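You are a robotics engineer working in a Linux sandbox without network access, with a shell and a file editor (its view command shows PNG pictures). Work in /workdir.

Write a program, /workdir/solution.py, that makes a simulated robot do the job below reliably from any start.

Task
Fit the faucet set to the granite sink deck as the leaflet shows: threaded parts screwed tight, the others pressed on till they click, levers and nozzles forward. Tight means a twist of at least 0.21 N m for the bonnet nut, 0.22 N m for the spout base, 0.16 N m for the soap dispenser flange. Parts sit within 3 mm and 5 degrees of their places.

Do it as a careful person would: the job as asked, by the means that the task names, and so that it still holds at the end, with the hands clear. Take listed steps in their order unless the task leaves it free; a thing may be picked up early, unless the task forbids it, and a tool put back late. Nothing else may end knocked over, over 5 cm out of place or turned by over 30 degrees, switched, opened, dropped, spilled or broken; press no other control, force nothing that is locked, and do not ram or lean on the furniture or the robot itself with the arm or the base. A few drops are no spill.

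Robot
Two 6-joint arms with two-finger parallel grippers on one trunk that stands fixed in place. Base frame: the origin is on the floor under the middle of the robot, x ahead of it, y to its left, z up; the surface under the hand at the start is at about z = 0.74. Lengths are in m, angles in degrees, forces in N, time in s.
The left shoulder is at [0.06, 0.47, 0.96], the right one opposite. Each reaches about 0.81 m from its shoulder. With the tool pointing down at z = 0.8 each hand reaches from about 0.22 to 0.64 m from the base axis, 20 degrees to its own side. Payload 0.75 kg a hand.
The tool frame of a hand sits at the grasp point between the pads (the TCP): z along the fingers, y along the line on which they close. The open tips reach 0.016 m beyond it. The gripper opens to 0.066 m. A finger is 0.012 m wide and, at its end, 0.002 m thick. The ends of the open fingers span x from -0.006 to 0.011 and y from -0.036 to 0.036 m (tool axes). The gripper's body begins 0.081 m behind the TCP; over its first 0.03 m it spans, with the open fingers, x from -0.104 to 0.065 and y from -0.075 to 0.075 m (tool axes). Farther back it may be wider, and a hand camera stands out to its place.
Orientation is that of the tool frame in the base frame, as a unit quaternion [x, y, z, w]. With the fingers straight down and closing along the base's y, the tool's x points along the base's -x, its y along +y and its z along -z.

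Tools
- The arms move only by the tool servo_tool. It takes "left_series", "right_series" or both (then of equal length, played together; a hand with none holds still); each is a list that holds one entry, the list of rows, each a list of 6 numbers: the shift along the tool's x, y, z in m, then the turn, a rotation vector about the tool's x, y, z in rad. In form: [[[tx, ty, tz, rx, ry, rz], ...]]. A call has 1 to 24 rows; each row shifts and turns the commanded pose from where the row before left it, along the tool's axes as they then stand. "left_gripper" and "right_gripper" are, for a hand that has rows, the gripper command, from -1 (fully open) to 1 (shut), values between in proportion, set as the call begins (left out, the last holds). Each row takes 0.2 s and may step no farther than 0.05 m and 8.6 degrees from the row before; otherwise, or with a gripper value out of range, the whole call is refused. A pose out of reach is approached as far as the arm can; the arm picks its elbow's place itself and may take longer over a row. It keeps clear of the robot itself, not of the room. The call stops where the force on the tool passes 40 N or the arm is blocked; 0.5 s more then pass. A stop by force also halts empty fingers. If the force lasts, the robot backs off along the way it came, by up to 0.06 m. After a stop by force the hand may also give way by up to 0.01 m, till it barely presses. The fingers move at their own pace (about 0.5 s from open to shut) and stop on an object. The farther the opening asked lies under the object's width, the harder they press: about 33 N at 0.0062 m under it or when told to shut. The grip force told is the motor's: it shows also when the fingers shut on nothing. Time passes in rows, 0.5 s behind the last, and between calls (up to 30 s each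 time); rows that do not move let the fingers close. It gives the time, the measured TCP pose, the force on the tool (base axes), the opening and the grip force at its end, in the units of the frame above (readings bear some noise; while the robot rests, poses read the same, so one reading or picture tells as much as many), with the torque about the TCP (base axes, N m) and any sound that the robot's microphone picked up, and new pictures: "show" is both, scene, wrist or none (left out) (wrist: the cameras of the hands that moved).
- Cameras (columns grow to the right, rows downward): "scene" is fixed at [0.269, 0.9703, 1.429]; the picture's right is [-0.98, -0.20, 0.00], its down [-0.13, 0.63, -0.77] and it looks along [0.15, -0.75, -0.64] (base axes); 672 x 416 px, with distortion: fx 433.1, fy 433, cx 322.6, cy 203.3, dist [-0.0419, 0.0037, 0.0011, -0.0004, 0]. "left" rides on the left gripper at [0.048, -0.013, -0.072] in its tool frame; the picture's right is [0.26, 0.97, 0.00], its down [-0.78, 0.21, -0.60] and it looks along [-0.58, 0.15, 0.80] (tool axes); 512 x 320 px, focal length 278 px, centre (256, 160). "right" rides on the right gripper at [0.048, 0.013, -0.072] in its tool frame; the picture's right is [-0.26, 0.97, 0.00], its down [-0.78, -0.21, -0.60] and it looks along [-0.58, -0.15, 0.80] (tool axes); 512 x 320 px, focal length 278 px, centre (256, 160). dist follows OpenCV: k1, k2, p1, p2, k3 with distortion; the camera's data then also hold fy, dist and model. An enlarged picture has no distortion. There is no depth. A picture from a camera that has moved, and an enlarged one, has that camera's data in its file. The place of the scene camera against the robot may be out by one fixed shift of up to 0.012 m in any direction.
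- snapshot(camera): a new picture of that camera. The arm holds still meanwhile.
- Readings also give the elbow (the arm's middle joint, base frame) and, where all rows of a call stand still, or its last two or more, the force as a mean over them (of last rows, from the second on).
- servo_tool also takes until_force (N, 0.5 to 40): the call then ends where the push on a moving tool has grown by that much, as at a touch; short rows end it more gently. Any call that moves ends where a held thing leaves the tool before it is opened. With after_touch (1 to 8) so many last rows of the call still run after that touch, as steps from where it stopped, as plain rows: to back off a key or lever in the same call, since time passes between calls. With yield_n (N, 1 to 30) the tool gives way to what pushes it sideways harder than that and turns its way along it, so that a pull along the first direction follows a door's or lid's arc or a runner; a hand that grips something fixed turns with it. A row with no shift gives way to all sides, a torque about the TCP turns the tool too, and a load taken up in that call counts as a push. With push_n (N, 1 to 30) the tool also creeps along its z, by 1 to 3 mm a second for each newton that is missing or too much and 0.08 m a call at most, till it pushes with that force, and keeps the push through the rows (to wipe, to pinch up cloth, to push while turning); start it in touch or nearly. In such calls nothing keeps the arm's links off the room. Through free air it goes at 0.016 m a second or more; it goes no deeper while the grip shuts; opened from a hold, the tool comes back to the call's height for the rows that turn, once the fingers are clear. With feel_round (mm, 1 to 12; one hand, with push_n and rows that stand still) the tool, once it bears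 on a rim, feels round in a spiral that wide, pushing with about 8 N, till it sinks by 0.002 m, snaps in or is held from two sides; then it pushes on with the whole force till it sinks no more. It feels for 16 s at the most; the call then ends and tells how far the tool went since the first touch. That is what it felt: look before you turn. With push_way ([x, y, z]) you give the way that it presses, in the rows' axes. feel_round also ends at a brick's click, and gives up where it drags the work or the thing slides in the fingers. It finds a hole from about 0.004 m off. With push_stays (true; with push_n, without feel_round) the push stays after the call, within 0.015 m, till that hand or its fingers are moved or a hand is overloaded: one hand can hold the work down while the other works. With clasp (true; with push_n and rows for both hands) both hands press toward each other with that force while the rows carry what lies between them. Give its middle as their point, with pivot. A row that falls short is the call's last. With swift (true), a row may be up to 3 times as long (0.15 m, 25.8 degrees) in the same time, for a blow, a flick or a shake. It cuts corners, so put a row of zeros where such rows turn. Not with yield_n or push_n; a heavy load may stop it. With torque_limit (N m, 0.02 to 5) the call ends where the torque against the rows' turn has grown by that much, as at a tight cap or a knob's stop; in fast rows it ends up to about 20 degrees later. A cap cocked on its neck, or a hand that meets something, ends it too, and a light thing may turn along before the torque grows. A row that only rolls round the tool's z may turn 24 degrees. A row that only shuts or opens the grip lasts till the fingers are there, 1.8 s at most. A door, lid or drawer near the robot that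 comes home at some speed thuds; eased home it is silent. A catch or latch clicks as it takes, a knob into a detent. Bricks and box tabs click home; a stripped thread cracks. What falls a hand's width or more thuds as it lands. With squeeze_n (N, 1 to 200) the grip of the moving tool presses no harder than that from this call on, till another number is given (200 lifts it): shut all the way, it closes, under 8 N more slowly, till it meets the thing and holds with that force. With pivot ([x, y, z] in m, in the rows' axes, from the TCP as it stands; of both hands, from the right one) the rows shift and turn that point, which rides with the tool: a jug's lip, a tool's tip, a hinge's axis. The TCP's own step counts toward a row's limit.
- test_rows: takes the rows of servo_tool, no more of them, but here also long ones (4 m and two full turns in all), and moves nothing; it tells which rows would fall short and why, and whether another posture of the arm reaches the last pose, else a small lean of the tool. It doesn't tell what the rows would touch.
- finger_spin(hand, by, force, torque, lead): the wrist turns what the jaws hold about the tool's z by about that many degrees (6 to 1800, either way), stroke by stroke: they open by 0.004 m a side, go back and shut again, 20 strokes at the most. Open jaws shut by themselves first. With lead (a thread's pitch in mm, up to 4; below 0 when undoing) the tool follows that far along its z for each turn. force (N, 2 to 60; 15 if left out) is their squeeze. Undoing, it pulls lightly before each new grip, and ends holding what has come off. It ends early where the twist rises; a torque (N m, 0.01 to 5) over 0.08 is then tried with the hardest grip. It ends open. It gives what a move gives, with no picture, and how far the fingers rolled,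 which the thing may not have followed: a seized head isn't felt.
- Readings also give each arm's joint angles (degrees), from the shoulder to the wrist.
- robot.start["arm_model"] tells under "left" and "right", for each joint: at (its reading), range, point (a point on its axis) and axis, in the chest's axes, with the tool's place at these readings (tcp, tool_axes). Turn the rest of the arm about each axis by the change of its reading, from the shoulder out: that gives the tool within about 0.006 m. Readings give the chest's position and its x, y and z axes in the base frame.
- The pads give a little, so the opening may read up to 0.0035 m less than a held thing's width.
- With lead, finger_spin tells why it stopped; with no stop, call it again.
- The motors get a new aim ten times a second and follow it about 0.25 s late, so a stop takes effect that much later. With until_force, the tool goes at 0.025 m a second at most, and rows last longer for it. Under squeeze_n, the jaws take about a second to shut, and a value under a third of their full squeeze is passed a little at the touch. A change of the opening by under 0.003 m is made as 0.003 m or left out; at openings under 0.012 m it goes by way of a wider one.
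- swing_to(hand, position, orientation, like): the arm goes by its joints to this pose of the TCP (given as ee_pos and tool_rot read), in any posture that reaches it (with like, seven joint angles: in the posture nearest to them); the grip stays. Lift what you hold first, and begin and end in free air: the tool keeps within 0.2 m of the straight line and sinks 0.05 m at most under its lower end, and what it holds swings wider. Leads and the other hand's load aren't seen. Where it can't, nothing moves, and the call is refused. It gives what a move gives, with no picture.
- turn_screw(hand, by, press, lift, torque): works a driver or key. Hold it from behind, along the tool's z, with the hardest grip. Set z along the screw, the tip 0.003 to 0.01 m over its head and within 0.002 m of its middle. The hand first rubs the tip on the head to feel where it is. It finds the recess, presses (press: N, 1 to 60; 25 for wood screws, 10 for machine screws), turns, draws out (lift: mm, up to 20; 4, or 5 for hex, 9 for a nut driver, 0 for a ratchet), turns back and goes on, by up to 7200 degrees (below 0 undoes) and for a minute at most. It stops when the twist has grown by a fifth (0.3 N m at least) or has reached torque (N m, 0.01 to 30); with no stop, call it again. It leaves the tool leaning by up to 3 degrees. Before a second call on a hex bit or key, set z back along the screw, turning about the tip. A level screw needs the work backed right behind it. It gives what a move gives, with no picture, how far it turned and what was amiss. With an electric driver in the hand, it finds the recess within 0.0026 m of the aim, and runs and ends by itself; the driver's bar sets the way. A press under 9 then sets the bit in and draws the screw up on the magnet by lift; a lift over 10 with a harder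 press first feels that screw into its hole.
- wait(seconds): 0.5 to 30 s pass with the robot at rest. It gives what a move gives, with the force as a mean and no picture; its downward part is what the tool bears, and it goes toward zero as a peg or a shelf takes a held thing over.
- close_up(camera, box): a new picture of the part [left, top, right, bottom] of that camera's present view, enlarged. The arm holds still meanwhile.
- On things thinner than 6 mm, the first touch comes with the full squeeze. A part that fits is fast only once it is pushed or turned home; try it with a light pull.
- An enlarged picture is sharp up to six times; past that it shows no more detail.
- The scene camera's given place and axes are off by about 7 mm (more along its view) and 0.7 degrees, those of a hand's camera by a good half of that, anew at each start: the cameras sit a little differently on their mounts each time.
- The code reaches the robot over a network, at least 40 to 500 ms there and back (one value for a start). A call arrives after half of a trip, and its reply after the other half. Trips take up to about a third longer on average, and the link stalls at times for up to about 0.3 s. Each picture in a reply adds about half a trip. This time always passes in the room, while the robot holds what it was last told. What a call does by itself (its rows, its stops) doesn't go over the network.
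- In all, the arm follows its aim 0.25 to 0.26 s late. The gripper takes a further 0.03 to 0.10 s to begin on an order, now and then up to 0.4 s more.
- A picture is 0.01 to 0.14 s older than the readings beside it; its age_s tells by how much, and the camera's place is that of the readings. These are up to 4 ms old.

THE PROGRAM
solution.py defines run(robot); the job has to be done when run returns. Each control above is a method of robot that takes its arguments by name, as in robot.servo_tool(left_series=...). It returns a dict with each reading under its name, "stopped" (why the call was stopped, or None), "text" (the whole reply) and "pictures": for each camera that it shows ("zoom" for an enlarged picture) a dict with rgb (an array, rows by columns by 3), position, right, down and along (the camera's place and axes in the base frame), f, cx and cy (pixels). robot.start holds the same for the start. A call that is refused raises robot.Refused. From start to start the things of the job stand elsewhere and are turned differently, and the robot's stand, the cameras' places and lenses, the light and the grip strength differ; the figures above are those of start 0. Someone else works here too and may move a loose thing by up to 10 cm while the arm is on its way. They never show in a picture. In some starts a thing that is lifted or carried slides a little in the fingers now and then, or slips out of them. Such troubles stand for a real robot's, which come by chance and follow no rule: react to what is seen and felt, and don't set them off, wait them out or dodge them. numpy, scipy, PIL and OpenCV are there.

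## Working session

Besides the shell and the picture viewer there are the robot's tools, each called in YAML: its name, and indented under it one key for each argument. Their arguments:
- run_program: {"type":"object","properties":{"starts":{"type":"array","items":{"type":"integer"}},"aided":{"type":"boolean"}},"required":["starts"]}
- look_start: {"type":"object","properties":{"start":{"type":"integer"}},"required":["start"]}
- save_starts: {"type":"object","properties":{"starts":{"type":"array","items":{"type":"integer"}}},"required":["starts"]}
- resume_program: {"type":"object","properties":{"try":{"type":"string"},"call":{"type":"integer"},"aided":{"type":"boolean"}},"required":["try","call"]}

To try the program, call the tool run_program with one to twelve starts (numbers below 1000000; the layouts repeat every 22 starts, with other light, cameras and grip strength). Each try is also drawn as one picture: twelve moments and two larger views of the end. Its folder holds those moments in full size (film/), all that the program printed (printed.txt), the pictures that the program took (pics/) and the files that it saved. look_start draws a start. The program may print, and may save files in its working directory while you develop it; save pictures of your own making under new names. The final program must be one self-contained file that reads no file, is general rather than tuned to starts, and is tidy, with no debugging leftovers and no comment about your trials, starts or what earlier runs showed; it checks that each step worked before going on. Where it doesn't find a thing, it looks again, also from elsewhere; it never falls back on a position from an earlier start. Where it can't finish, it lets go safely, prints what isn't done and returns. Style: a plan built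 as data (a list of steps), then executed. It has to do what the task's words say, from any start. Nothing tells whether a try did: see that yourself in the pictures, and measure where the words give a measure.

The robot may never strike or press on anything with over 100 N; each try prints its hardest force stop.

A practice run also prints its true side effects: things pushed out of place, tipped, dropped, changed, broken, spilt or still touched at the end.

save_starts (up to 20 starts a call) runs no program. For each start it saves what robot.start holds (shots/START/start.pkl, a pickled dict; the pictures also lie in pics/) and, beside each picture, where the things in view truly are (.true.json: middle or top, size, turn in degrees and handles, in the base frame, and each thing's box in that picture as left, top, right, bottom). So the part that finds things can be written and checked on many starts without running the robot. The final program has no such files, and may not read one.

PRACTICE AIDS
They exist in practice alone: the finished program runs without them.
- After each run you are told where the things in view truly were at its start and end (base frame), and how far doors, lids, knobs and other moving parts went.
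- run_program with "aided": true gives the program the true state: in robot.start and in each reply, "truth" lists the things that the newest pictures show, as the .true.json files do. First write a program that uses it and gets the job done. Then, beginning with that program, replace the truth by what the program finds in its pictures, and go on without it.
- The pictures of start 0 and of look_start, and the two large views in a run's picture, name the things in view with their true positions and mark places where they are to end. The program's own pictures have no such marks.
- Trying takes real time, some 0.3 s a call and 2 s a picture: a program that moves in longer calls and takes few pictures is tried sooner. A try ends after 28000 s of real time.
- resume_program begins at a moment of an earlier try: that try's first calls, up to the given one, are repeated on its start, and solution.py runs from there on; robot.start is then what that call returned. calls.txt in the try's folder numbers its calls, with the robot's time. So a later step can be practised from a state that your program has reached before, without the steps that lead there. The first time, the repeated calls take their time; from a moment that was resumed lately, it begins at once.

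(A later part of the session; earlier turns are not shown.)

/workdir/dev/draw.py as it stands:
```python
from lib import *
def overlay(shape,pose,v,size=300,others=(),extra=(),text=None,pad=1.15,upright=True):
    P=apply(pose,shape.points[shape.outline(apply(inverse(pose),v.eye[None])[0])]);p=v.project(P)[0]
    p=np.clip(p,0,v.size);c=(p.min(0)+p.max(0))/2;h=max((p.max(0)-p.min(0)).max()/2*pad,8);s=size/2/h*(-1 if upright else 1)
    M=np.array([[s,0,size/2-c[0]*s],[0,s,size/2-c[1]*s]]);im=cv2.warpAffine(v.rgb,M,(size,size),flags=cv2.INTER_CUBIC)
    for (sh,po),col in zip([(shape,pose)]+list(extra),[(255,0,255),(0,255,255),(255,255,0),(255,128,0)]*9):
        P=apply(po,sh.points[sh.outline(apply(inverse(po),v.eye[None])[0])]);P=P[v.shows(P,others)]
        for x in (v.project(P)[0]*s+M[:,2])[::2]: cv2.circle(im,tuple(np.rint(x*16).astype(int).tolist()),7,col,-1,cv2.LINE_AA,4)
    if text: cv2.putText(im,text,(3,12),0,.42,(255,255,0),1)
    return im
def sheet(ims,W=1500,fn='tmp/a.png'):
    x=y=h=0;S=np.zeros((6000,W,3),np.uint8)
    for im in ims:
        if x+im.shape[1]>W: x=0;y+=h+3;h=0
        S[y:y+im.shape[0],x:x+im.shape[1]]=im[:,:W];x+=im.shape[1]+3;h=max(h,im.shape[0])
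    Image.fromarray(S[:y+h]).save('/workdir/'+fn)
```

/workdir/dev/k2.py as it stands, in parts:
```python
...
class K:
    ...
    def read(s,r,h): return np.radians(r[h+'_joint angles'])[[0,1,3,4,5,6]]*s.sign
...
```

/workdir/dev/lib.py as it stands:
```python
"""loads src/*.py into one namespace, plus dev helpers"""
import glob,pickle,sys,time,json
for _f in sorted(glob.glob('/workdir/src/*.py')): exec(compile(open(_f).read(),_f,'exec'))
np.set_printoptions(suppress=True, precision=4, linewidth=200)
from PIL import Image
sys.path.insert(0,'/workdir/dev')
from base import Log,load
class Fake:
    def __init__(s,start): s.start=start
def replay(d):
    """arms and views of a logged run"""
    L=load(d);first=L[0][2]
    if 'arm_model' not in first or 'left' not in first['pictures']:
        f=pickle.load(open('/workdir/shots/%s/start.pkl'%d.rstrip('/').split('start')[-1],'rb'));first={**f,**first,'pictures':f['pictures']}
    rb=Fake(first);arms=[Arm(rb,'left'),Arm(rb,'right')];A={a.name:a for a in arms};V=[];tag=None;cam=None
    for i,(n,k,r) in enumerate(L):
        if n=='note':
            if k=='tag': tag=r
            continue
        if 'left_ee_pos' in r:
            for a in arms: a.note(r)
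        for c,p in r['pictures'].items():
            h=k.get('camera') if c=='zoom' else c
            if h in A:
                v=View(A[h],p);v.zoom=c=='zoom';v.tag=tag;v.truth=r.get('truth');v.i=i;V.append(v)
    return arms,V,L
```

```bash
cd /workdir; cat src/72_survey.py | head -c 29500; diff -r tmp/src_043 src | head -c 14000
```

```text
# ---------------------------------------------------------------- surveying the table

HEADROOM = 0.215
RECOGNISED = 0.27


class Surveyor(Handler):
    """Looks over the whole table, and finds the deck and the parts."""

    def home(self, step):
        return self.scene.deck.pose @ shift(0, STATIONS[step.station] * MM, step.seat * MM)

    def outlooks(self, arm, targets, tilts, sweep):
        """Tool poses high over the table from which the camera looks at the targets, as far as the arm can take them."""
        count = len(targets)
        tools, eyes, sights = self.cameras(arm, self.random.uniform(-sweep, sweep, count), self.random.uniform(*tilts, count))
        body = apply(tools, self.scene.hand.points(GRIP_OPEN))
        distance = (HEADROOM + 0.025 + eyes[:, 2] - body[..., 2].min(1)) / np.maximum(-sights[:, 2], 0.1)
        places = targets - distance[:, None] * sights - eyes
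        tools = shift(*places.T) @ tools
        q, ahead = arm.solve(tools), body[..., 0] + places[:, :1]
        farthest = np.where(np.abs(places[:, 1] + 0.38) < 0.1, 0.78, 0.68)
        return tools[arm.comfortable(q) & (np.abs(q[:, 0]) < 100 * DEG) & (q[:, 2] < 145 * DEG) & (places[:, 1] * arm.side > -0.12)
                     & (distance < 0.62) & (ahead.max(1) < farthest) & (ahead.min(1) > 0.08)]

    def viewpoints(self, arm, varied):
        """Tool poses that look steeply down on all of an arm's side; if varied, also slanting ones for the calibration."""
        grid = np.array(list(itertools.product(np.arange(0.24, 0.77, 0.04), np.arange(-0.08, 0.7, 0.04) * arm.side, [TABLE])))
        grid = grid[grid[:, 1] > -0.56]
        chosen = []
        for x, y, tilt in itertools.product((0.38, 0.58), (-0.03, 0.15, 0.33), (-25, 5, 30)) if varied else ():
            chosen += list(self.outlooks(arm, np.tile([x, y * arm.side, TABLE], (150, 1)), (tilt - 14, tilt + 14), 120)[:1])
        offered = np.concatenate([self.outlooks(arm, grid, (-60, 0), 180) for _ in range(6)])
        worth = np.array([arm.sample.within(arm.sample.tool @ inverse(tool)).shows(grid) * unit(tool[:3, 3] + 0.07 * UP - grid)[:, 2] ** 8
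                          for tool in [*chosen, *offered]])
        seen, worth = 0.05 + worth[:len(chosen)].sum(0), worth[len(chosen):]
        for _ in range(9 if varied else 13):
            best = np.log(seen + worth).sum(1).argmax()
            chosen.append(offered[best])
            seen, worth[best] = seen + worth[best], 0
        return chosen

    def tour(self, varied=False):
        """Views of the whole table from both hands."""
        views = []
        for arm in sorted(self.arms, key=lambda arm: arm is not self.arm):
            self.use(arm)
            arm.set_gap(GRIP_OPEN)
            relief = self.scene.relief()
            tools = [tool for tool in self.viewpoints(arm, varied) if self.clear(arm.solve(tool)[None], relief)]
            while tools:
                nearest = np.abs(arm.solve(np.array(tools)) - arm.goal).max(1).argmin()
                self.travel(tools.pop(nearest), show="wrist", rest=3)
                views.append(arm.view())
        return views

    def calibrate(self):
        """Finds the errors of the arms and the height of the table; returns the views taken and the points seen in them."""
        calibration, self.scene.table = Calibration(self.arms), TABLE + HEADROOM - 0.02
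        for self.arm in self.arms:
            self.park()
        for _ in range(3):
            for view in self.tour(varied=True):
                calibration.add(view)
            if calibration.adjust():
                heights = calibration.points[:, 2] - DECK_HEIGHT
                self.scene.table = np.median(heights[np.abs(heights - TABLE) < 0.014])
                return calibration.views, calibration.points
        raise Failed("the cameras can't be calibrated")

    def find_deck(self, overview, views):
        scene, deck = self.scene, self.scene.shapes["deck"]
        if not scene.things:
            scene.add("deck", np.eye(4))
            for kind, y in STATIONS.items():
                scene.add(kind, shift(y=y * MM))
        rough = [confirm(deck, pose, views, (3, 3, 1, 0.1, 0.1, 1))
                 for pose in overview.search(deck, turned(deck, shift(z=DECK_HEIGHT), math.pi), 3)]
        moved = max(rough, key=MERIT)[1] @ turn(2, [0, math.pi]) @ inverse(scene.deck.pose)
        merit, moved = max((confirm(scene.assembly(), pose, views, (2, 2, 1, 0.01, 0.01, 0.5), count=10) for pose in moved), key=MERIT)
        if merit < RECOGNISED:
            raise Lost("the deck can't be found")
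        scene.move_deck(moved)
        scene.table = scene.deck.pose[2, 3] - DECK_HEIGHT

    def find_leaflet(self, points):
        """Puts a board through the feature points that rise behind the deck."""
        offsets = points - self.scene.deck.middle
        points = near = points[(np.abs(offsets - [0.25, 0, 0.13]) < [0.19, 0.4, 0.15]).all(1)]
        for limit in (0.05, 0.02, 0.008, 0.004):
            if len(near) < 20:
                return
            middle = near.mean(0)
            normal = np.linalg.svd(near - middle, full_matrices=False)[2][2]
            near = points[np.abs((points - middle) @ normal) < limit]
        normal *= np.sign(normal[2])
        pose = shift(*middle) @ turn(2, math.atan2(-normal[1], -normal[0])) @ turn(1, -math.acos(normal[2]))
        across = np.percentile(apply(inverse(pose), near)[:, 1], [3, 97]).mean()
        self.scene.add("leaflet", pose @ shift((self.scene.table - middle[2]) / pose[2, 0], across), loose=True)

    def candidates(self, kind, overview, oddness):
        """Poses at which a kind of thing may be, each with how unusual it is."""
        shape, found = self.scene.shapes[kind], []
        if kind in ("tray", "stand"):
            return [(pose, 0) for pose in overview.search(shape, turned(shape, np.eye(4), math.pi), 3)]
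        if family(kind) in SLOTS:
            holder, x, y, z = SLOTS[family(kind)]
            slots = [thing.pose @ turn(2, end) @ shift(-x * MM, side * MM, z * MM) for thing in self.scene.of_kind(holder)
                     for end in (0, math.pi) for side in {y, -y}]
            found = [(slot @ turn(2, yaw * DEG), 0) for slot in slots for yaw in (range(-48, 49, 6) if kind == "spout" else [0])]
        for poses, odd in self.lying(kind) if oddness or not found else ():
            found += [(pose, odd) for pose in overview.search(shape, poses, 5)] if odd <= oddness else []
        return found

    def lying(self, kind):
        """For each way that a part can rest: its poses at all headings, and how unusual it is."""
        shape = self.scene.shapes[kind]
        for rest, oddness in rest_poses(kind, shape):
            period = 2 * math.pi if family(kind) in KEYED or abs(rest[2, 2]) < 0.99 else math.pi / 3 if kind == "nut" else 0
            yield turned(shape, rest, period), oddness

    def on_top(self, kind, overview):
        """Offers of the poses in which a part may have fallen on the deck, the tray or the stand."""
        scene, shape, offers = self.scene, self.scene.shapes[kind], []
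        for top, (poses, _) in itertools.product(scene.of_kind("deck", "tray", "stand"), self.lying(kind)):
            height = top.pose[2, 3] + top.shape.high[2] - scene.table
            found = [Thing(kind, shape, pose) for pose in overview.search(shape, shift(z=height) @ poses, 60)]
            found = [thing for thing in found if (np.abs(apply(inverse(top.pose), thing.middle[None])[0, :2]) < top.shape.high[:2]).all()]
            offers += [(kind, thing.pose, 2) for thing in found
                       if not any(thing.overlaps(other) for other in scene.on_deck() if other is not top)][:3]
        return offers

    def recognise(self, wanted, views, offers):
        """Adds the wanted kinds to the scene at the offered (kind, pose, oddness) that match best; returns those still wanted."""
        scene, rated = self.scene, []
        for kind, pose, oddness in offers:
            shape = scene.shapes[kind]
            others = scene.around(apply(pose, shape.middle[None])[0])
            lean = 0.05 if pose[2, 2] > 0.999 and kind != "spout" else 1.5
            fits = [confirm(shape, pose, views, (2.5, 2.5, 1, lean, lean, 4), others)]
            if kind == "sprayer" and fits[0][0] > 0.17:
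                fits += [confirm(shape, rolled, views, (3, 3, 1, 6, 6, 4), others) for rolled in fits[0][1] @ turn(2, SPINS[::6])]
            merit, pose = max(fits, key=MERIT)
            thing, holders = Thing(kind, shape, pose, True), ["tray", "stand"] if oddness > 1 else SLOTS.get(family(kind), [])[:1]
            gain = merit - 0.03 * oddness - RECOGNISED
            if gain > 0:
                rivals = [other for other in scene.things if other.kind not in holders and (other.loose or oddness < 2)]
                rated.append((gain - sum(0.2 if other.kind == "leaflet" else 1 for other in rivals if thing.overlaps(other)), thing))
        places = []
        for gain, thing in sorted(rated, key=MERIT, reverse=True):
            place = next((place for place in places if thing.overlaps(next(iter(place.values()))[1])), None)
            if place is not None:
                place.setdefault(thing.kind, (gain, thing))
            elif gain > 0:
                places.append({thing.kind: (gain, thing)})
        gains = np.reshape([max(place.get(kind, [0])[0], 0) for kind in wanted for place in places], (len(wanted), len(places)))
        chosen = {row: places[column][wanted[row]][1] for row, column in zip(*linear_sum_assignment(gains, maximize=True)) if gains[row, column]}
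        scene.things += chosen.values()
        return [kind for row, kind in enumerate(wanted) if row not in chosen]

    def on_station(self, step):
        """Offers of the poses in which a part may have been left on its station."""
        yaws = SPINS[::3] if family(step.part) in KEYED else SPINS[:12:3] if step.part == "nut" else [0]
        poses = [shift(z=rise * MM) @ turn(2, yaw) for rise in np.arange(0, step.entry - step.seat + 4, 4) for yaw in yaws]
        if step.ring:
            poses += [shift(z=(step.entry + 1) * MM) @ turn(2, yaw) @ shift(-12 * MM) @ turn(1, tilt * DEG) @ shift(14 * MM)
                      for yaw in SPINS[::6] for tilt in (15, 22, 29, 36, 44)]
        return [(step.part, self.home(step) @ pose, 2) for pose in poses]

    def find_all(self, views, steps, points=None):
        """Finds the deck, the tray, the stand and the parts for the steps anew; returns the kinds that it could not find."""
        scene, overview, parts = self.scene, Overview(views, self.scene.table), [step.part for step in steps]
        known = [thing for thing in scene.things + scene.unseen if thing.is_part]
        earlier = [(thing.kind, thing.pose, 0) for thing in known]
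        scene.things = [thing for thing in scene.things if not thing.loose or thing.kind == "leaflet"]
        scene.unseen = known
        self.find_deck(overview, views)
        if points is not None:
            self.find_leaflet(points)
        self.recognise(["tray", "stand"], views, [(kind, *offer) for kind in ("tray", "stand") for offer in self.candidates(kind, overview, 0)])
        overview.blot_out([thing for thing in scene.things if thing.shape.radius > 0.1])
        parts = self.recognise(parts, views, [offer for offer in earlier if offer[0] != steps[0].part])
        for oddness in (1,) if earlier else (0, 1):
            offers = [(kind, *offer) for kind in sorted(set(parts)) for offer in self.candidates(kind, overview, oddness)]
            offers += [offer for offer in earlier + self.on_station(steps[0]) if offer[0] in parts] if earlier else []
            parts = self.recognise(parts, views, offers)
        if earlier and steps[0].part in parts:
            parts = self.recognise(parts, views, self.on_top(steps[0].part, Overview(views, scene.table)))
        scene.things += [Thing("rails", scene.shapes["rails"], thing.pose, True) for thing in scene.of_kind("tray")]
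        scene.unseen = [thing for thing in known if thing.kind in parts and not any(map(thing.overlaps, scene.of_kind(thing.kind)))]
        return parts

    def survey(self, steps):
        """Looks over the table, and again from other places while a part for the steps is missing."""
        scene = self.scene
        views, points = (self.tour(), None) if scene.things else self.calibrate()
        for _ in range(2):
            if not self.find_all(views, steps, points):
                break
            views, points = views + self.tour(), None
        else:
            self.find_all(views, steps)
        if scene.area is None:
            scene.area = np.vstack([apply(thing.pose, thing.shape.sparse)[:, :2] for thing in scene.things if thing.kind != "sprayer"])
diff -r tmp/src_043/10_arm.py src/10_arm.py
219c219
<     def approach(self, tool, way):
---
>     def approach(self, tool, way, slack=5 * MM):
223c223
<             if self.cut_short or (self.target - self.pose)[:3, 3] @ way > 5 * MM + distance / 8:
---
>             if self.cut_short or (self.target - self.pose)[:3, 3] @ way > max(slack, 5 * MM + distance / 8):
diff -r tmp/src_043/50_grasp.py src/50_grasp.py
10c10
<     """A round or hexagonal stretch of a part's axis that the fingers may close on (mm, degrees).
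---
>     """A round or many-sided stretch of a part's axis that the fingers may close on (mm, degrees).
13,14c13,14
<     The stretch may also lie on a nozzle that sticks out at some height. The fingers would rather keep a berth
<     from whatever sticks out beside them.
---
>     The stretch may also lie on a nozzle that sticks out at some height. One with sides is held by two flats,
>     since it turns in the fingers if it is held by its corners.
27d26
<     berth: float = 4.0
54c53
<     "lever": [Grip(14, 30, 27, berth=8), Grip(20, 30, 27, cost=0.3, berth=8),
---
>     "lever": [Grip(14, 30, 27, sides=8), Grip(20, 30, 27, sides=8, cost=0.5),
63c62
<     "pump head": [Grip(3, 20, 23), Grip(14, 21, 23, 33, cost=2, depth=3.5, firm=False),
---
>     "pump head": [Grip(3, 20, 23, sides=8), Grip(14, 21, 23, 33, cost=2, depth=3.5, firm=False),
122c121
<                 costs[np.abs(wrap(SPINS - math.pi / 2, 2 * math.pi / grip.sides)) > DEG] = np.inf
---
>                 costs[np.abs(wrap(SPINS - math.pi / grip.sides, 2 * math.pi / grip.sides)) > 3 * DEG] += 3 if self.keyed else np.inf
130c129
<                 costs += np.where(room < 1.5, np.inf, np.maximum(grip.berth - room, 0) / 1.5)
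---
>                 costs += np.where(room < 1.5, np.inf, np.maximum(4 - room, 0) / 1.5)
diff -r tmp/src_043/70_work.py src/70_work.py
84c84,85
<     def travel(self, tool, **options):
---
>     def travel(self, tool, restarts=3, **options):
>         """Goes to a tool pose by a free way. Under a heavy load the shoulder may stall, so such a way is begun anew."""
101c102,104
<         if arm.cut_short:
---
>         if arm.cut_short and arm.burden and restarts:
>             self.travel(tool, restarts - 1, **options)
>         elif arm.cut_short:
167,168c170,174
<     def look_at(self, thing, tool=None, steepness=0.0):
<         """A view of the thing, from near a tool pose if that shows enough of it, and rather not flatter than a slope."""
---
>     def look_at(self, thing, tool=None, steepness=0.0, frontal=False):
>         """A view of the thing, from near a tool pose if that shows enough of it.
> 
>         It is rather not flatter than a slope, and if frontal rather not from the thing's side.
>         """
171c177,179
<         places = [(place, cost + 2 * max(steepness - unit((place @ eye)[:3] - thing.middle)[2], 0)) for place, cost in places]
---
>         sights = [unit((place @ eye)[:3] - thing.middle) for place, _ in places]
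>         places = [(place, cost + 2 * max(steepness - sight[2], 0) + frontal * (sight @ thing.pose[:3, 1]) ** 2)
>                   for (place, cost), sight in zip(places, sights)]
177c185,186
<         """Corrects the pose of a resting thing."""
---
>         """Corrects the pose of a resting thing. A small part may prove to rest in another way than it seemed to from above."""
>         others = self.scene.around(thing.middle, thing)
179,180c188,193
<         pose, score = locate(thing.shape, thing.pose, [view], (3.5, 3.5, 1.2, lean, lean, 5),
<                              others=self.scene.around(thing.middle, thing))
---
>         pose, score = locate(thing.shape, thing.pose, [view], (3.5, 3.5, 1.2, lean, lean, 5), others=others)
>         if score < FOUND and thing.is_part and thing.shape.radius < 0.025:
>             rests = [shift(*thing.middle[:2], self.scene.table) @ turn(2, yaw) @ rest
>                      for rest, _ in self.router.grasps(thing).rests for yaw in (SPINS[::6] if abs(rest[2, 2]) < 0.99 else [0])]
>             pose, score = max((locate(thing.shape, rest, [view], (3, 3, 1, 1, 1, 12), others=others) for rest in rests), key=operator.itemgetter(1))
>             score -= 0.1
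226c239,240
<         shifted = np.linalg.norm((thing.pose @ move.grasp - planned)[:3, 3]) > (5 + 3 * self.second_looks) * MM
---
>         change = to_step(inverse(planned) @ thing.pose @ move.grasp)
>         shifted = np.linalg.norm(change[:3]) > (5 + 3 * self.second_looks) * MM or np.linalg.norm(change[3:]) > 25 * DEG
234c248
<         if not arm.approach(tool, tool[:3, 2]):
---
>         if not arm.approach(tool, tool[:3, 2], slack=7 * MM):
diff -r tmp/src_043/75_plan.py src/75_plan.py
10c10,11
<     A part whose foot the holding hand can't see is watched from the other hand.
---
>     A part whose foot the holding hand can't see is watched from the other hand. One that ends up turned by more
>     than its leeway (degrees) is fitted anew.
22a24
>     leeway: float = 4.3
50c52
<     Step("spout", "spout stud", 43, 19, 14, clicks=True, watched=True),
---
>     Step("spout", "spout stud", 43, 19, 14, clicks=True, watched=True, leeway=5.5),
diff -r tmp/src_043/80_fitter.py src/80_fitter.py
27a28,34
>     def askew(self, step, thing):
>         """By how much a lever or nozzle on its station is turned from forward."""
>         return heading(inverse(self.home(step)) @ thing.pose) if family(step.part) in KEYED else 0.0
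> 
>     def has_to_come_off(self, step, thing):
>         return abs(self.askew(step, thing)) > step.leeway * DEG or not self.in_line(step, thing.pose)
> 
48c55
<         """Brings the load near its seat, and returns the goal as seen from there."""
---
>         """Brings the load near its seat, and returns the goal as seen from there. A heavy one is left a straight way on."""
51c58,62
<         self.travel(self.lookout(self.places_near(mouth @ inverse(self.hold), (20, 35, 50, 65)), rim, margin=1), show="wrist")
---
>         places = self.places_near(mouth @ inverse(self.hold), (20, 35, 50, 65))
>         if arm.burden:
>             relief, over = self.scene.relief(self.load), arm.solve(shift(z=0.02) @ mouth @ inverse(self.hold))
>             places = [(place, cost + 2 * (not self.clear(np.linspace(arm.solve(place), over, 10), relief, 2))) for place, cost in places]
>         self.travel(self.lookout(places, rim, margin=1), show="wrist")
182c193
<         """Pulls the load straight up until its catch lets go."""
---
>         """Pulls the load straight up until its catch lets go, but no harder than the fingers can hold on."""
184c195
<         for arm.push in range(-4, -37, -4):
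---
>         for arm.push in range(-4, -29, -4):
186,188c197,203
<             if arm.cut_short or (arm.pose - start)[2, 3] > 0.008:
<                 break
<         arm.push = 0
---
>             if arm.clicks < 0 or (arm.pose - start)[2, 3] > 0.008:
>                 arm.push = 0
>                 return
>         arm.ease()
>         kind = self.load.kind
>         self.let_go()
>         raise Failed(f"the {kind} does not come off again")
327c342
<         view = self.look_at(thing, tool)
---
>         view = self.look_at(thing, tool, frontal=tool is None and family(step.part) in KEYED)
343c358,361
<         """Looks at a part on its station, and returns its height over its seat and its turn from forward."""
---
>         """Looks at a part on its station, and returns its height over its seat and its turn from forward.
> 
>         Before it counts as missing, or as one that has to come off again, it is looked at from elsewhere.
>         """
345a364
>             doubtful = not step.swivels and self.has_to_come_off(step, thing)
346a366,367
>             doubtful = True
>         if doubtful:
348,349c369
<         home = self.home(step)
<         return (thing.pose - home)[2, 3], heading(inverse(home) @ thing.pose) if family(step.part) in KEYED else 0.0
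---
>         return (thing.pose - self.home(step))[2, 3], self.askew(step, thing)
diff -r tmp/src_043/90_job.py src/90_job.py
7d6
< LOCKED_TURN_TOLERANCE = 4.3 * DEG
33a33
>                     self.router.setbacks.append(move)
51c51
<             if step.swivels and abs(turned) > min(TURN_TOLERANCE + nudges * DEG / 2, LOCKED_TURN_TOLERANCE):
---
>             if step.swivels and abs(turned) > min(TURN_TOLERANCE + nudges * DEG / 2, step.leeway * DEG):
54c54
<             elif abs(turned) > LOCKED_TURN_TOLERANCE or not self.in_line(step, thing.pose):
---
>             elif self.has_to_come_off(step, thing):
```

```bash
cd /workdir; for d in runs/04[0-3]_*; do echo "$d $(tail -1 $d/calls.txt | cut -c1-60) | $(tail -1 $d/printed.txt | cut -c1-60) | $(stat -c %y $d/printed.txt | cut -c12-19)"; done; sleep 45; cat tmp/simA.txt | cut -c1-400
```

```text
runs/040_start0 138 327.7 s servo_tool | the arm was stopped on its way | 10:28:50
runs/040_start1 375 1054.7 s servo_tool | spout: there is no way to get at the spout | 10:43:00
runs/040_start12 387 834.5 s servo_tool | spout fitted at the spout stud | 10:39:32
runs/040_start16 266 749.6 s servo_tool | spout fitted at the spout stud | 10:36:29
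runs/040_start19 387 912.2 s servo_tool | spout fitted at the spout stud | 10:40:13
runs/040_start6 318 768.0 s servo_tool | spout fitted at the spout stud | 10:37:58
runs/040_start7 220 414.2 s servo_tool | the arm was stopped on its way | 10:31:17
runs/040_start9 154 419.9 s servo_tool | gasket: there is no way to get at the gasket | 10:29:00
runs/041_start22 1093 3021.3 s servo_tool | spout fitted at the spout stud | 12:39:39
runs/041_start23  | spout base fitted at the spout stud | 11:57:34
runs/041_start26 1341 3938.7 s servo_tool | spout fitted at the spout stud | 12:56:21
runs/041_start29 1357 3343.7 s servo_tool | spout fitted at the spout stud | 12:42:48
runs/041_start31 18517 25206.2 s servo_tool | spout base fitted at the spout stud | 11:47:43
runs/041_start34 1171 3053.3 s servo_tool | cover: the cover can't be brought to its station | 12:33:13
runs/041_start35 20936 26087.8 s servo_tool | spout base fitted at the spout stud | 11:49:33
runs/041_start41 1044 2530.5 s servo_tool | out of reach | 12:28:24
runs/042_start20 1759 4392.4 s servo_tool | pump head: the pump head can't be brought to its station | 23:29:01
runs/042_start21 1081 2744.3 s servo_tool | spout fitted at the spout stud | 22:54:44
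runs/042_start25 1048 2414.8 s servo_tool | spout fitted at the spout stud | 22:44:38
runs/042_start30 1161 2866.1 s servo_tool | spout fitted at the spout stud | 23:00:20
runs/042_start32 1151 2452.4 s servo_tool | spout fitted at the spout stud | 22:50:22
runs/042_start33 1225 3076.4 s servo_tool | spout fitted at the spout stud | 23:01:16
runs/042_start37 1122 2582.5 s servo_tool | spout fitted at the spout stud | 22:55:49
runs/042_start39 470 1175.2 s servo_tool | gasket: out of reach | 22:17:40
runs/042_start40 1276 2824.8 s servo_tool | spout fitted at the spout stud | 22:53:55
runs/042_start53 1513 3697.3 s servo_tool | spout: the spout is not where it was | 23:17:15
runs/042_start56 1332 3291.5 s servo_tool | spout fitted at the spout stud | 23:01:11
runs/042_start63 1280 3329.5 s servo_tool | spout fitted at the spout stud | 23:05:35
runs/043_start1 1627 4549.8 s servo_tool | spout: the spout can't be found | 01:33:17
runs/043_start2 1045 2500.6 s servo_tool | spout fitted at the spout stud | 00:56:45
runs/043_start4 564 1965.1 s servo_tool | blue button: the blue button is not where it was | 00:34:16
runs/043_start42 1349 3592.5 s servo_tool | spout fitted at the spout stud | 01:21:57
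runs/043_start43 1197 2950.9 s servo_tool | spout fitted at the spout stud | 01:11:44
runs/043_start44 1511 3891.4 s servo_tool | the arm was stopped on its way | 01:26:10
runs/043_start46 1279 3003.2 s servo_tool | spout fitted at the spout stud | 01:09:33
runs/043_start49 1188 3070.0 s servo_tool | spout fitted at the spout stud | 01:08:54
runs/043_start61 1540 3455.1 s servo_tool | spout fitted at the spout stud | 01:21:04
runs/043_start75 2696 4445.3 s servo_tool | hot lever fitted at the hot valve | 01:51:16
runs/043_start78 1715 4063.7 s servo_tool | spout fitted at the spout stud | 01:26:22
runs/043_start83 1153 2849.9 s servo_tool | spout: there is no way to get at the spout | 01:09:13

== 0 cap: [air gap body]r4 (DRAG -1 [-45 5] -16 True) l2; spout: l4 (lean1 up0.5 end-0.8) (straight 116 True [-14 66 20]) (vis0.3); END [-45 5] [-45 5] 233 calls 84 s

== 9 sprayer: l13> r10 r17 r15 r13 r11 r8 r6; spout: l11 (TOW [-36 2 -0]) l7 (lean1 up-0.1 end0.1) (straight 173 True [0 0 20]) (vis0.0); tail: cannot open 'runs/041_start23/calls.txt' for reading: No such file or directory
```

```bash
cd /workdir; pkill -f dev/sim.py; cat tmp/simA.txt | cut -c1-400 | tail -3; echo; cat dev/build_logged.py; ls dev; for f in dev/log*.py; do echo "## $f"; cat $f; done | head -c 12000
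```

```text
== 9 sprayer: l13> r10 r17 r15 r13 r11 r8 r6; spout: l11 (TOW [-36 2 -0]) l7 (lean1 up-0.1 end0.1) (straight 173 True [0 0 20]) (vis0.0); END [0 0] [0 0] 305 calls 100 s

== 12 cap: l4> [holder]l3> [pump head]l4> [air gap body]l1 (DRAG -1 [-44 -6] 16 True) [soap stud]r1 (DRAG 1 [-33 -6] 4 True) l1; 

"""python3 dev/build_logged.py [cap] -> single-file solution.py with the logging harness appended"""
import glob,re,sys
src='\n\n'.join(open(f).read() for f in sorted(glob.glob('/workdir/src/*.py')))
base=open('/workdir/dev/base.py').read();log=base[base.index('class Log'):base.index('def load')]
draw=open('/workdir/dev/draw.py').read().replace('from lib import *','')
har=open('/workdir/dev/harness.py').read().replace('import lib\n','').replace('from lib import *\n','').replace('from draw import overlay,sheet\n','').replace('_locate=lib.locate','_locate=locate').replace('lib.locate=locate_;','')
full=open('/workdir/dev/full.py').read().replace('from harness import *','');full=full[:full.index('def which')]
cap=sys.argv[1] if len(sys.argv)>1 else '4300'
open('/workdir/solution.py','w').write(src+'\nimport pickle,time,sys\nfrom PIL import Image\n'+log+draw+har+full+open('/workdir/dev/staged.py').read()+f'''
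def run(robot):
    global TIME_LIMIT
    TIME_LIMIT=H.cap={cap}
    cls,plan=staged(robot);whole(cls(begin(robot),plan))
''')
__pycache__
ba.py
base.py
build.py
build_logged.py
draw.py
ed.py
full.py
harness.py
joints.py
k2.py
kin.py
lib.py
o.sh
rz.py
sim.py
simall.sh
staged.py
track.py
tune.py
world1.py
wrap_whole.py
## dev/log*.pycat: 'dev/log*.py': No such file or directory
```

```bash
cd /workdir; sed -n '/class Log/,/def load/p' dev/base.py; echo '#### harness'; cat dev/harness.py; echo '#### full'; sed -n '1,/def which/p' dev/full.py; echo '#### staged'; cat dev/staged.py
```

```text
class Log:
    """wraps robot and logs all replies"""
    def __init__(s,robot):
        s.r=robot; s.start=robot.start; s.Refused=robot.Refused; s.f=open('log.pkl','wb'); s.n=0
        pickle.dump(('start',{},robot.start),s.f); s.f.flush()
    def __getattr__(s,name):
        def call(**k):
            r=getattr(s.r,name)(**k); s.n+=1
            pickle.dump((name,k,r),s.f); s.f.flush()
            return r
        return call
    def note(s,tag,data):
        pickle.dump(('note',tag,data),s.f); s.f.flush()
def load(d):
#### harness
"""dev wrappers: log of calls, overlays of fits, state snapshots"""
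import lib
from lib import *
from draw import overlay,sheet
import os
class H:
    out=None;tiles=[];robot=None;t0=time.time();nsheet=0
def say(*a):
    print(*a,file=H.out,flush=True)
def fmt(x,k=1000,n=1): return '['+' '.join(f'{v*k:.{n}f}' for v in np.ravel(x))+']'
def start(robot):
    H.out=open('out.txt','w');H.robot=Log(robot);H.tiles=[];H.nsheet=0;return H.robot
def flush():
    if H.tiles:
        x=y=h=0;W=1500;S=np.zeros((4000,W,3),np.uint8)
        for im in H.tiles:
            if x+im.shape[1]>W: x=0;y+=h+3;h=0
            S[y:y+im.shape[0],x:x+im.shape[1]]=im[:,:W];x+=im.shape[1]+3;h=max(h,im.shape[0])
        Image.fromarray(S[:y+h]).save(f'sheet{H.nsheet:02d}.jpg',quality=88);H.nsheet+=1;H.tiles=[]
def tile(im,text=None):
    im=np.ascontiguousarray(im).copy()
    if text: cv2.putText(im,text,(3,12),0,.42,(255,255,0),1)
    H.tiles.append(im)
    if sum(t.shape[0]*t.shape[1] for t in H.tiles)>1500*900: flush()
NAMES={}
_locate=lib.locate
def locate_(shape,pose,views,spread,frame=None,others=(),**k):
    p,s=_locate(shape,pose,views,spread,frame,others,**k)
    if H.out and not getattr(H,'quiet',False):
        n=NAMES.get(id(shape),'deck+');c=shape.middle if frame is None or n!='deck+' else frame[:3,3];m=apply(p,c[None])[0]-apply(pose,c[None])[0]
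        say(f'   fit {n} {spread[0]} score {s:.2f} moved {fmt(m)} turned {fmt(Rotation.from_matrix((p@inverse(pose))[:3,:3]).as_rotvec(),1/DEG)} -> {fmt(p[:3,3])}')
        if (spread[0]==3.5 and spread[1]<1 or spread[0]==1) and s<getattr(H,'last',0)+.06: return p,s
        H.last=s
        try: tile(overlay(shape,p,views[-1],size=240,others=others,text=f'{H.base+H.robot.n} {n} {s:.2f}'))
        except Exception as e: say('overlay',e)
    return p,s
lib.locate=locate_;locate=locate_
_call=Arm.call
def call_(self,rows,**o):
    if H.robot.n>3200 or self.reply['time_s']>getattr(H,'cap',1e9)+500: raise TimeoutError
    goal=self.target;r=_call(self,rows,**o);e=to_step(inverse(goal)@self.pose)
    extra=[l for l in r['text'].split('\n') if not l.startswith(('left_','right_','time_s','chest','left joints allow','right joints allow','stops so far'))]
    say(f'{H.base+H.robot.n} t{r["time_s"]:.0f} {self.name[0]} n{len(rows)} {({k:(np.round(v,2).tolist() if k in("push_way","pivot") else v) for k,v in o.items() if k!="show"} or "")} at {fmt(self.pose[:3,3])} err {fmt(self.pose[:3,3]-goal[:3,3])} {fmt(goal[:3,:3]@e[3:],1/DEG)} F{fmt(self.force,1,0)} T{fmt(self.torque,1,2)} gap {self.gap*1e3:.1f}'+(f' push {self.push:.0f}' if self.push else ''),' | '.join(x for x in extra if x.strip())[:300])
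    return r
Arm.call=call_
def names(w):
    for k,s in w.scene.shapes.items(): NAMES[id(s)]=k
def scene_zoom(P,size=.08,text=''):
    c=H.robot.start['pictures']['scene'];d=np.array(P)-c['position'];z=d@c['along'];u=c['cx']+c['f']*(d@c['right'])/z;v=c['cy']+c['f']*(d@c['down'])/z;h=max(size*c['f']/z/2,30)
    r=H.robot.close_up(camera='scene',box=[int(u-1.6*h),int(v-h),int(u+1.6*h),int(v+h)]);im=r['pictures']['zoom']['rgb']
    tile(cv2.resize(im,None,fx=240/im.shape[0],fy=240/im.shape[0],interpolation=cv2.INTER_AREA),f'{H.robot.n} {text}')
def wide(v,text=''):
    tile(cv2.resize(v.rgb[::-1,::-1],(384,240),interpolation=cv2.INTER_AREA),f'{H.robot.n} {text}')
def resumed(robot,number):
    """fills in what robot.start lacks after a resume"""
    first=pickle.load(open(f'/workdir/shots/{number}/start.pkl','rb'))
    H.first=first;robot.start={**first,**robot.start,'pictures':first['pictures']}
def snap(w,tag):
    th=w.scene.things
    S=dict(call=H.base+H.robot.n,things=[(t.kind,t.pose,t.loose) for t in th],arm=w.arm and w.arm.name,load=w.load and th.index(w.load),hold=w.hold,grip=w.grip and w.grip.__dict__,
           scene={k:v for k,v in w.scene.__dict__.items() if k not in('shapes','hand','things','unseen')},deck=(getattr(w,'deck_place',None),getattr(w,'returns_left',6)),arms=[{k:getattr(a,k) for k in('errors','goal','way','trim','push','aim','aim_known','grip')} for a in w.arms])
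    pickle.dump(S,open(f'snap_{tag}.pkl','wb'));say('SNAP',tag,S['call'])
H.base=0
def restore(robot,cls,fn,plan=PLAN):
    S=pickle.load(open('/workdir/runs/'+fn,'rb'));w=cls(robot,plan);names(w);w.scene.__dict__.update(S['scene']);H.base=S['call']
    for k,p,l in S['things']: w.scene.add(k,p,l)
    if not w.scene.of_kind('rails'): w.scene.add('rails',w.scene.of_kind('tray')[0].pose,True)
    w.deck_place,w.returns_left=S.get('deck',(None,6))
    for a,d in zip(w.arms,S['arms']):
        a.__dict__.update(d);a.sample=Arm(Fake(H.first),a.name).sample;a.sample.arm=a
        if a.name==S['arm']: w.arm=a
    if S['load'] is not None: w.load=w.scene.things[S['load']];w.hold=S['hold'];w.grip=Grip(**{k:v for k,v in S['grip'].items() if k!='place'})
    return w
def side_look(w,P,size=.04,dist=.16,tilts=(62,55,48),text='',yaws=(0,-15,15,-30,30,-45,45,-60,60),px=400):
    a=w.arm;P=np.array(P);rel=w.scene.relief(w.load)
    for tilt in tilts:
      for yaw in yaws:
        for dd in(dist,dist*1.3,dist*1.7):
          R=hand_down(yaw*DEG,tilt*DEG);d=R[:3,:3]@unit(np.array([-.25,.1*a.side,.95]))
          T=shift(*(P-d*dd-R[:3,:3]@[.048,-.013*a.side,-.072]))@R;q=a.solve(T)
          if a.comfortable(q) and w.clear(q[None],rel):
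            try: w.travel(T,show='wrist')
            except Failed: continue
            v=a.view().enlarged(P+size/2*np.vstack([np.eye(3),-np.eye(3)]));H.robot.note('tag',('side',text,P))
            tile(cv2.resize(v.rgb[::-1,::-1],None,fx=px/v.rgb.shape[0],fy=px/v.rgb.shape[0]),f'{H.robot.n} {text}');return v
    say('no side look',text)

def truth(w,name):
    return [(t['centre'],t['foot_top_z'],t['yaw'],t['tilt']) for t in w.arm.reply.get('truth',[]) if name in t['name']]
def save_scene(w,V=None):
    pickle.dump((w.scene.table,[(t.kind,t.pose,t.loose) for t in w.scene.things]),open('things.pkl','wb'))
    pickle.dump([a.errors for a in w.arms],open('errors.pkl','wb'))
#### full
"""whole job with logging"""
from harness import *
import traceback,resource
def note(*a):
    say(*a);print(*a,file=H.steps,flush=True)
def now(): return f'#{H.base+H.robot.n}'
class J(Job):
    def find_all(s,views,steps,points=None):
        t=time.process_time();H.quiet=True;r=super().find_all(views,steps,points);H.quiet=False
        note('FIND',now(),len(views),'missing',r,round(time.process_time()-t),'s');s.V=views
        if points is not None: pickle.dump(([a.errors for a in s.arms],points,s.arm.reply.get('truth')),open('cal.pkl','wb'))
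        return r
    stored=False
    def survey(s,steps):
        if s.stored: s.stored=False;return
        old=[(t.kind,t.middle) for t in s.scene.things];super().survey(steps)
        if not old: save_scene(s)
        for th in s.scene.things:
            d=[np.linalg.norm(m-th.middle) for k,m in old if k==th.kind]
            if old and (not d or min(d)>.004):
                note('  MOVED',th.kind,fmt(th.middle,n=0),'by',round(min(d or [9])*1e3),'lean',round(angle_between(th.pose[:3,2],UP)/DEG))
                o=s.scene.around(th.middle,th);b=best_views(s.V,apply(th.pose,th.shape.points),o,1)
                if b: tile(overlay(th.shape,th.pose,b[0],size=160,others=o,text=f'{now()} found {th.kind}'))
    def fit(s,step):
        i=PLAN.index(step);snap(s,f'{i}_{H.base+H.robot.n}');note(f'STEP {i} {step.part} {now()} t{s.arm.reply["time_s"]:.0f}')
        if s.arm.reply["time_s"]>getattr(H,'cap',1e9): raise TimeoutError
        try: super().fit(step)
        except Exception as e:
            note('  TROUBLE',now(),repr(e),'<',' '.join(f.name for f in traceback.extract_tb(e.__traceback__)[1:]))
            try: scene_zoom(s.arm.pose[:3,3],.12,'trouble');wide(s.arm.view(),'trouble')
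            except Exception as e2: say('nopic',e2)
            raise
    def free_hand(s):
        try: super().free_hand()
        except Exception as e: note('  FREE TROUBLE',now(),repr(e),'<',' '.join(f.name for f in traceback.extract_tb(e.__traceback__)[1:]));raise
    def grab(s,thing,move):
        T=thing.pose@move.grasp
        note(f'  grab {now()} {move.arm.name[0]} cost {move.cost:.0f} grip {thing.kind} {move.grip.low}/{move.grip.depth} tilt {math.degrees(math.acos(-T[2,2])):.0f} at {fmt(thing.middle,n=0)}'+('' if move.final else f' > {fmt(move.pose[:2,3],n=0)} lean {angle_between(move.pose[:3,2],UP)/DEG:.0f}')+' TOPPLE'*move.topples)
        super().grab(thing,move)
    def enter(s,step,seat):
        n=H.robot.n;r=super().enter(step,seat);note(f'  enter {now()} calls {H.robot.n-n}','MISS' if r is None else fmt((r-seat)[:2,3]));return r
    def let_go(s):
        if s.load.kind=='gasket':
            P=s.arm.pose@s.hold;note(f'  drop {now()} lean {angle_between(P[:3,2],UP)/DEG:.1f} at',fmt((P-s.home(PLAN[0]))[:3,3]),'gap',s.arm.gap)
        super().let_go()
    def measure_hold(s):
        super().measure_hold()
        if s.load.kind=='gasket':
            P=s.arm.pose@s.hold;say(f'   ring lean {angle_between(P[:3,2],UP)/DEG:.1f} at',fmt((P-s.home(PLAN[0]))[:3,3]),'hold',fmt(s.hold[:3,3]),'gap',s.arm.gap,s.arm.reply[s.arm.name+'_grip_force'])
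    def sight_load(s,p):
        h=s.arm.pose@s.hold;n=len(s.rival_holds);super().sight_load(p);g=s.arm.pose@s.hold
        note('  sighted',now(),fmt((g-h)[:3,3]),'turn',fmt(to_step(g@inverse(h))[3:],1/DEG),'rivals',n,len(s.rival_holds))
    def would_stay(s,step,goal):
        r=super().would_stay(step,goal);P=s.arm.pose@s.hold;note('  STAY',now(),r,fmt((P-goal)[:3,3]),f'lean {angle_between(P[:3,2],UP)/DEG:.1f}');return r
    def attainable(s,goal,*a):
        r=super().attainable(goal,*a)
        if r is not goal: note('  RESPIN',now(),fmt(to_step(inverse(goal)@r)[3:],1/DEG,0))
        return r
    def lower(s,goal,depth):
        r=super().lower(goal,depth);note(f'  lower {now()} lean {fmt(r/DEG,1)} at',fmt((s.arm.pose@s.hold-s.home(PLAN[0]))[:3,3]),'aim',fmt((goal-s.home(PLAN[0]))[:2,3]),'gap',s.arm.gap)
        try: scene_zoom(goal[:3,3],.05,'lower')
        except Exception as e: say('nopic',e)
        return r
    def tow(s,step,thing):
        p=thing.pose;r=super().tow(step,thing)
        if r: note('  TOW',now(),fmt((thing.pose-p)[:3,3]))
        return r
    def swing_deck(s,side,angle):
        d=s.scene.deck.pose;super().swing_deck(side,angle);note('  SWING',now(),side,round(angle/DEG),fmt((s.scene.deck.pose-d)[:2,3]),'gap',s.arm.gap)
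    def face(s,goal):
        r=super().face(goal)
        if abs(heading(r))>0: note(f'  face {now()} {heading(r)/DEG:.1f}')
        return r
    def drag(s,side,pose):
        d=s.scene.deck.pose;r=super().drag(side,pose);note(f'  DRAG {now()} {side} {fmt((pose-d)[:2,3])} {heading(inverse(d)@pose)/DEG:.1f} {r}');return r
    def screw(s,step,seat):
        n=H.robot.n;r=super().screw(step,seat);note(f'  screw {now()} calls {H.robot.n-n} twist {r:.2f}');return r
    def fasten(s,step,seat):
        r=super().fasten(step,seat)
        if not r: note('  NOT FAST',now())
        return r
    def fasten_again(s,step,thing):
        c=sum(a.clicks for a in s.arms);r=super().fasten_again(step,thing);note('  again',now(),r,'clicks',sum(a.clicks for a in s.arms)-c);return r
    def check(s,step,thing):
        r=super().check(step,thing);P=thing.middle
        T=sorted([t for t in s.arm.reply.get('truth') or [] if family(step.part).split()[-1] in t['name'] and 'deck' not in t['name']],key=lambda t:np.linalg.norm(P-t['centre']))[:1]
        note(f'  check {now()} h {r[0]*1e3:.1f} turn {r[1]/DEG:.1f} lean {angle_between(thing.pose[:3,2],UP)/DEG:.0f}',*[f"| true foot {t['foot_top_z'][0]*1e3-808-step.seat:.0f} tilt {t['tilt']}" for t in T]);return r
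def begin(robot):
    H.steps=open('steps.txt','w');return start(robot)
def whole(w):
    names(w)
    try: w.carry_out();w.withdraw();note('LEFT',[s.part for s in w.to_do],now(),'t',round(w.arm.reply['time_s']),'cpu',round(time.process_time()),'real',round(time.time()-H.t0),'MB',resource.getrusage(0).ru_maxrss>>10)
    except Exception: note('CRASH',traceback.format_exc()[-330:])
    finally: flush()
def which(robot):
#### staged
class Watch(J):
    """stereo for every part; first heading of the pump head and the spout is wrong"""
    once=set()
    def line_up(s,step,goal):
        g=super().line_up(step,goal);s.rival_holds.append(s.hold)
        if step.part in('pump head','spout') and step.part not in s.once: s.once.add(step.part);note('  STAGE turned');g=g@turn(2,8*DEG)
        return g
class Fool(J):
    """first entry of some parts is 6 mm off and taken for good; first press of others is too weak"""
    once=set()
    def enter(s,step,seat):
        if step.part in('pump head','spout','cap') and step.part not in s.once:
            s.once.add(step.part);note('  STAGE fooled');seat=shift(0,6*MM)@seat;s.reach(shift(z=s.headroom(step)+.018)@seat)
            s.arm.glide(shift(z=(step.entry-step.seat+3)*MM)@seat,step=.006);return seat
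        return super().enter(step,seat)
    def fasten(s,step,seat):
        if step.part in('holder','blue button','cold lever','cover') and step.part not in s.once:
            s.once.add(step.part);note('  STAGE weak');step=replace(step,push=1.5)
        return super().fasten(step,seat)
class Drop(J):
    """some parts are first dropped on their side or head"""
    once=set()
    def mount(s,step,thing,latched=False):
        leans={'cold lever':(80,70,60),'blue button':(120,110,100),'pump head':(120,110,100,90)}.get(step.part,())
        if step.part not in s.once:
            s.once.add(step.part);g=s.router.grasps(thing);rel=s.scene.relief(thing);taking={a:g.rate(a,thing.pose,rel) for a in s.arms}
            for lean in leans:
                M=[Move(HOPELESS,*[None]*5)]
                for spot,yaw,roll,a in itertools.product(s.router.spots(rel,.04)[:3],SPINS[::9],([90,-90] if 'lever' in step.part else [180,90,-90] if g.keyed else [0]),s.arms):
                    p=turn(2,yaw)@turn(1,lean*DEG)@turn(2,roll*DEG);p=shift(*spot,s.scene.table+.02-apply(p,thing.shape.sparse)[:,2].min())@p
                    M.append(s.router.best(g,a,taking[a],g.rate(a,p,rel,min(M).cost-g.shared(taking[a]),g.round),p,False))
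                if min(M).cost<HOPELESS:
                    note('  STAGE drop',lean);s.aim_at(thing,min(M));s.grab(thing,min(M));s.lift();s.set_down(min(M).pose);raise Lost('staged')
        return super().mount(step,thing,latched)
def staged(robot):
    for pos,cls,steps in (([0.3312,0.124,0.9932],Watch,range(20)),([0.2884,0.0324,1.0671],Fool,(0,1,3,4,6,8,10,12,13,14,15,16,17,19)),([0.3115,0.168,1.0622],Drop,(1,4,6,8,10,14,16,17))):
        if np.allclose(robot.start['left_ee_pos'],pos,atol=2e-4): return cls,[PLAN[i] for i in steps]
    return J,PLAN
def whole_survey(s,steps):
    if not hasattr(s,'skipped'): s.skipped=[p for p in PLAN if p not in steps]
    J.survey(s,list(steps)+s.skipped)
Fool.survey=Drop.survey=whole_survey
```

```bash
cd /workdir; grep -h "^LEFT" runs/043_*/steps.txt | cut -c1-30,30-200 | sed 's/\[.*\]//' ; sed -i "s/if H.robot.n>3200 or self.reply/if time.time()-H.t0>72*60 or H.robot.n>3200 or self.reply/" dev/harness.py; grep -n "72\*60" dev/harness.py | cut -c1-120; python3 dev/build_logged.py 5200; python3 -c "import ast;ast.parse(open('solution.py').read())"; rm -rf tmp/src_044; cp -r src tmp/src_044; df -h /workdir | tail -1; pgrep -fa python | cut -c1-150
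```

```text
LEFT  #1045 t 2501 cpu 253 real 3221 MB 351
LEFT  #564 t 1965 cpu 238 real 1858 MB 311
LEFT  #1349 t 3592 cpu 463 real 4786 MB 379
LEFT  #1197 t 2951 cpu 437 real 4087 MB 386
LEFT  #1511 t 3891 cpu 783 real 4949 MB 403
LEFT  #1279 t 3003 cpu 279 real 3989 MB 380
LEFT  #1188 t 3070 cpu 411 real 3934 MB 394
LEFT  #1540 t 3455 cpu 501 real 4663 MB 372
LEFT  #2696 t 4445 cpu 528 real 6491 MB 319
LEFT  #1715 t 4064 cpu 520 real 5006 MB 370
LEFT  #1153 t 2850 cpu 665 real 3949 MB 444
40:    if time.time()-H.t0>72*60 or H.robot.n>3200 or self.reply['time_s']>getattr(H,'cap',1e9)+500: raise TimeoutError
/dev/vda        252G   17G   65G  21% /
```

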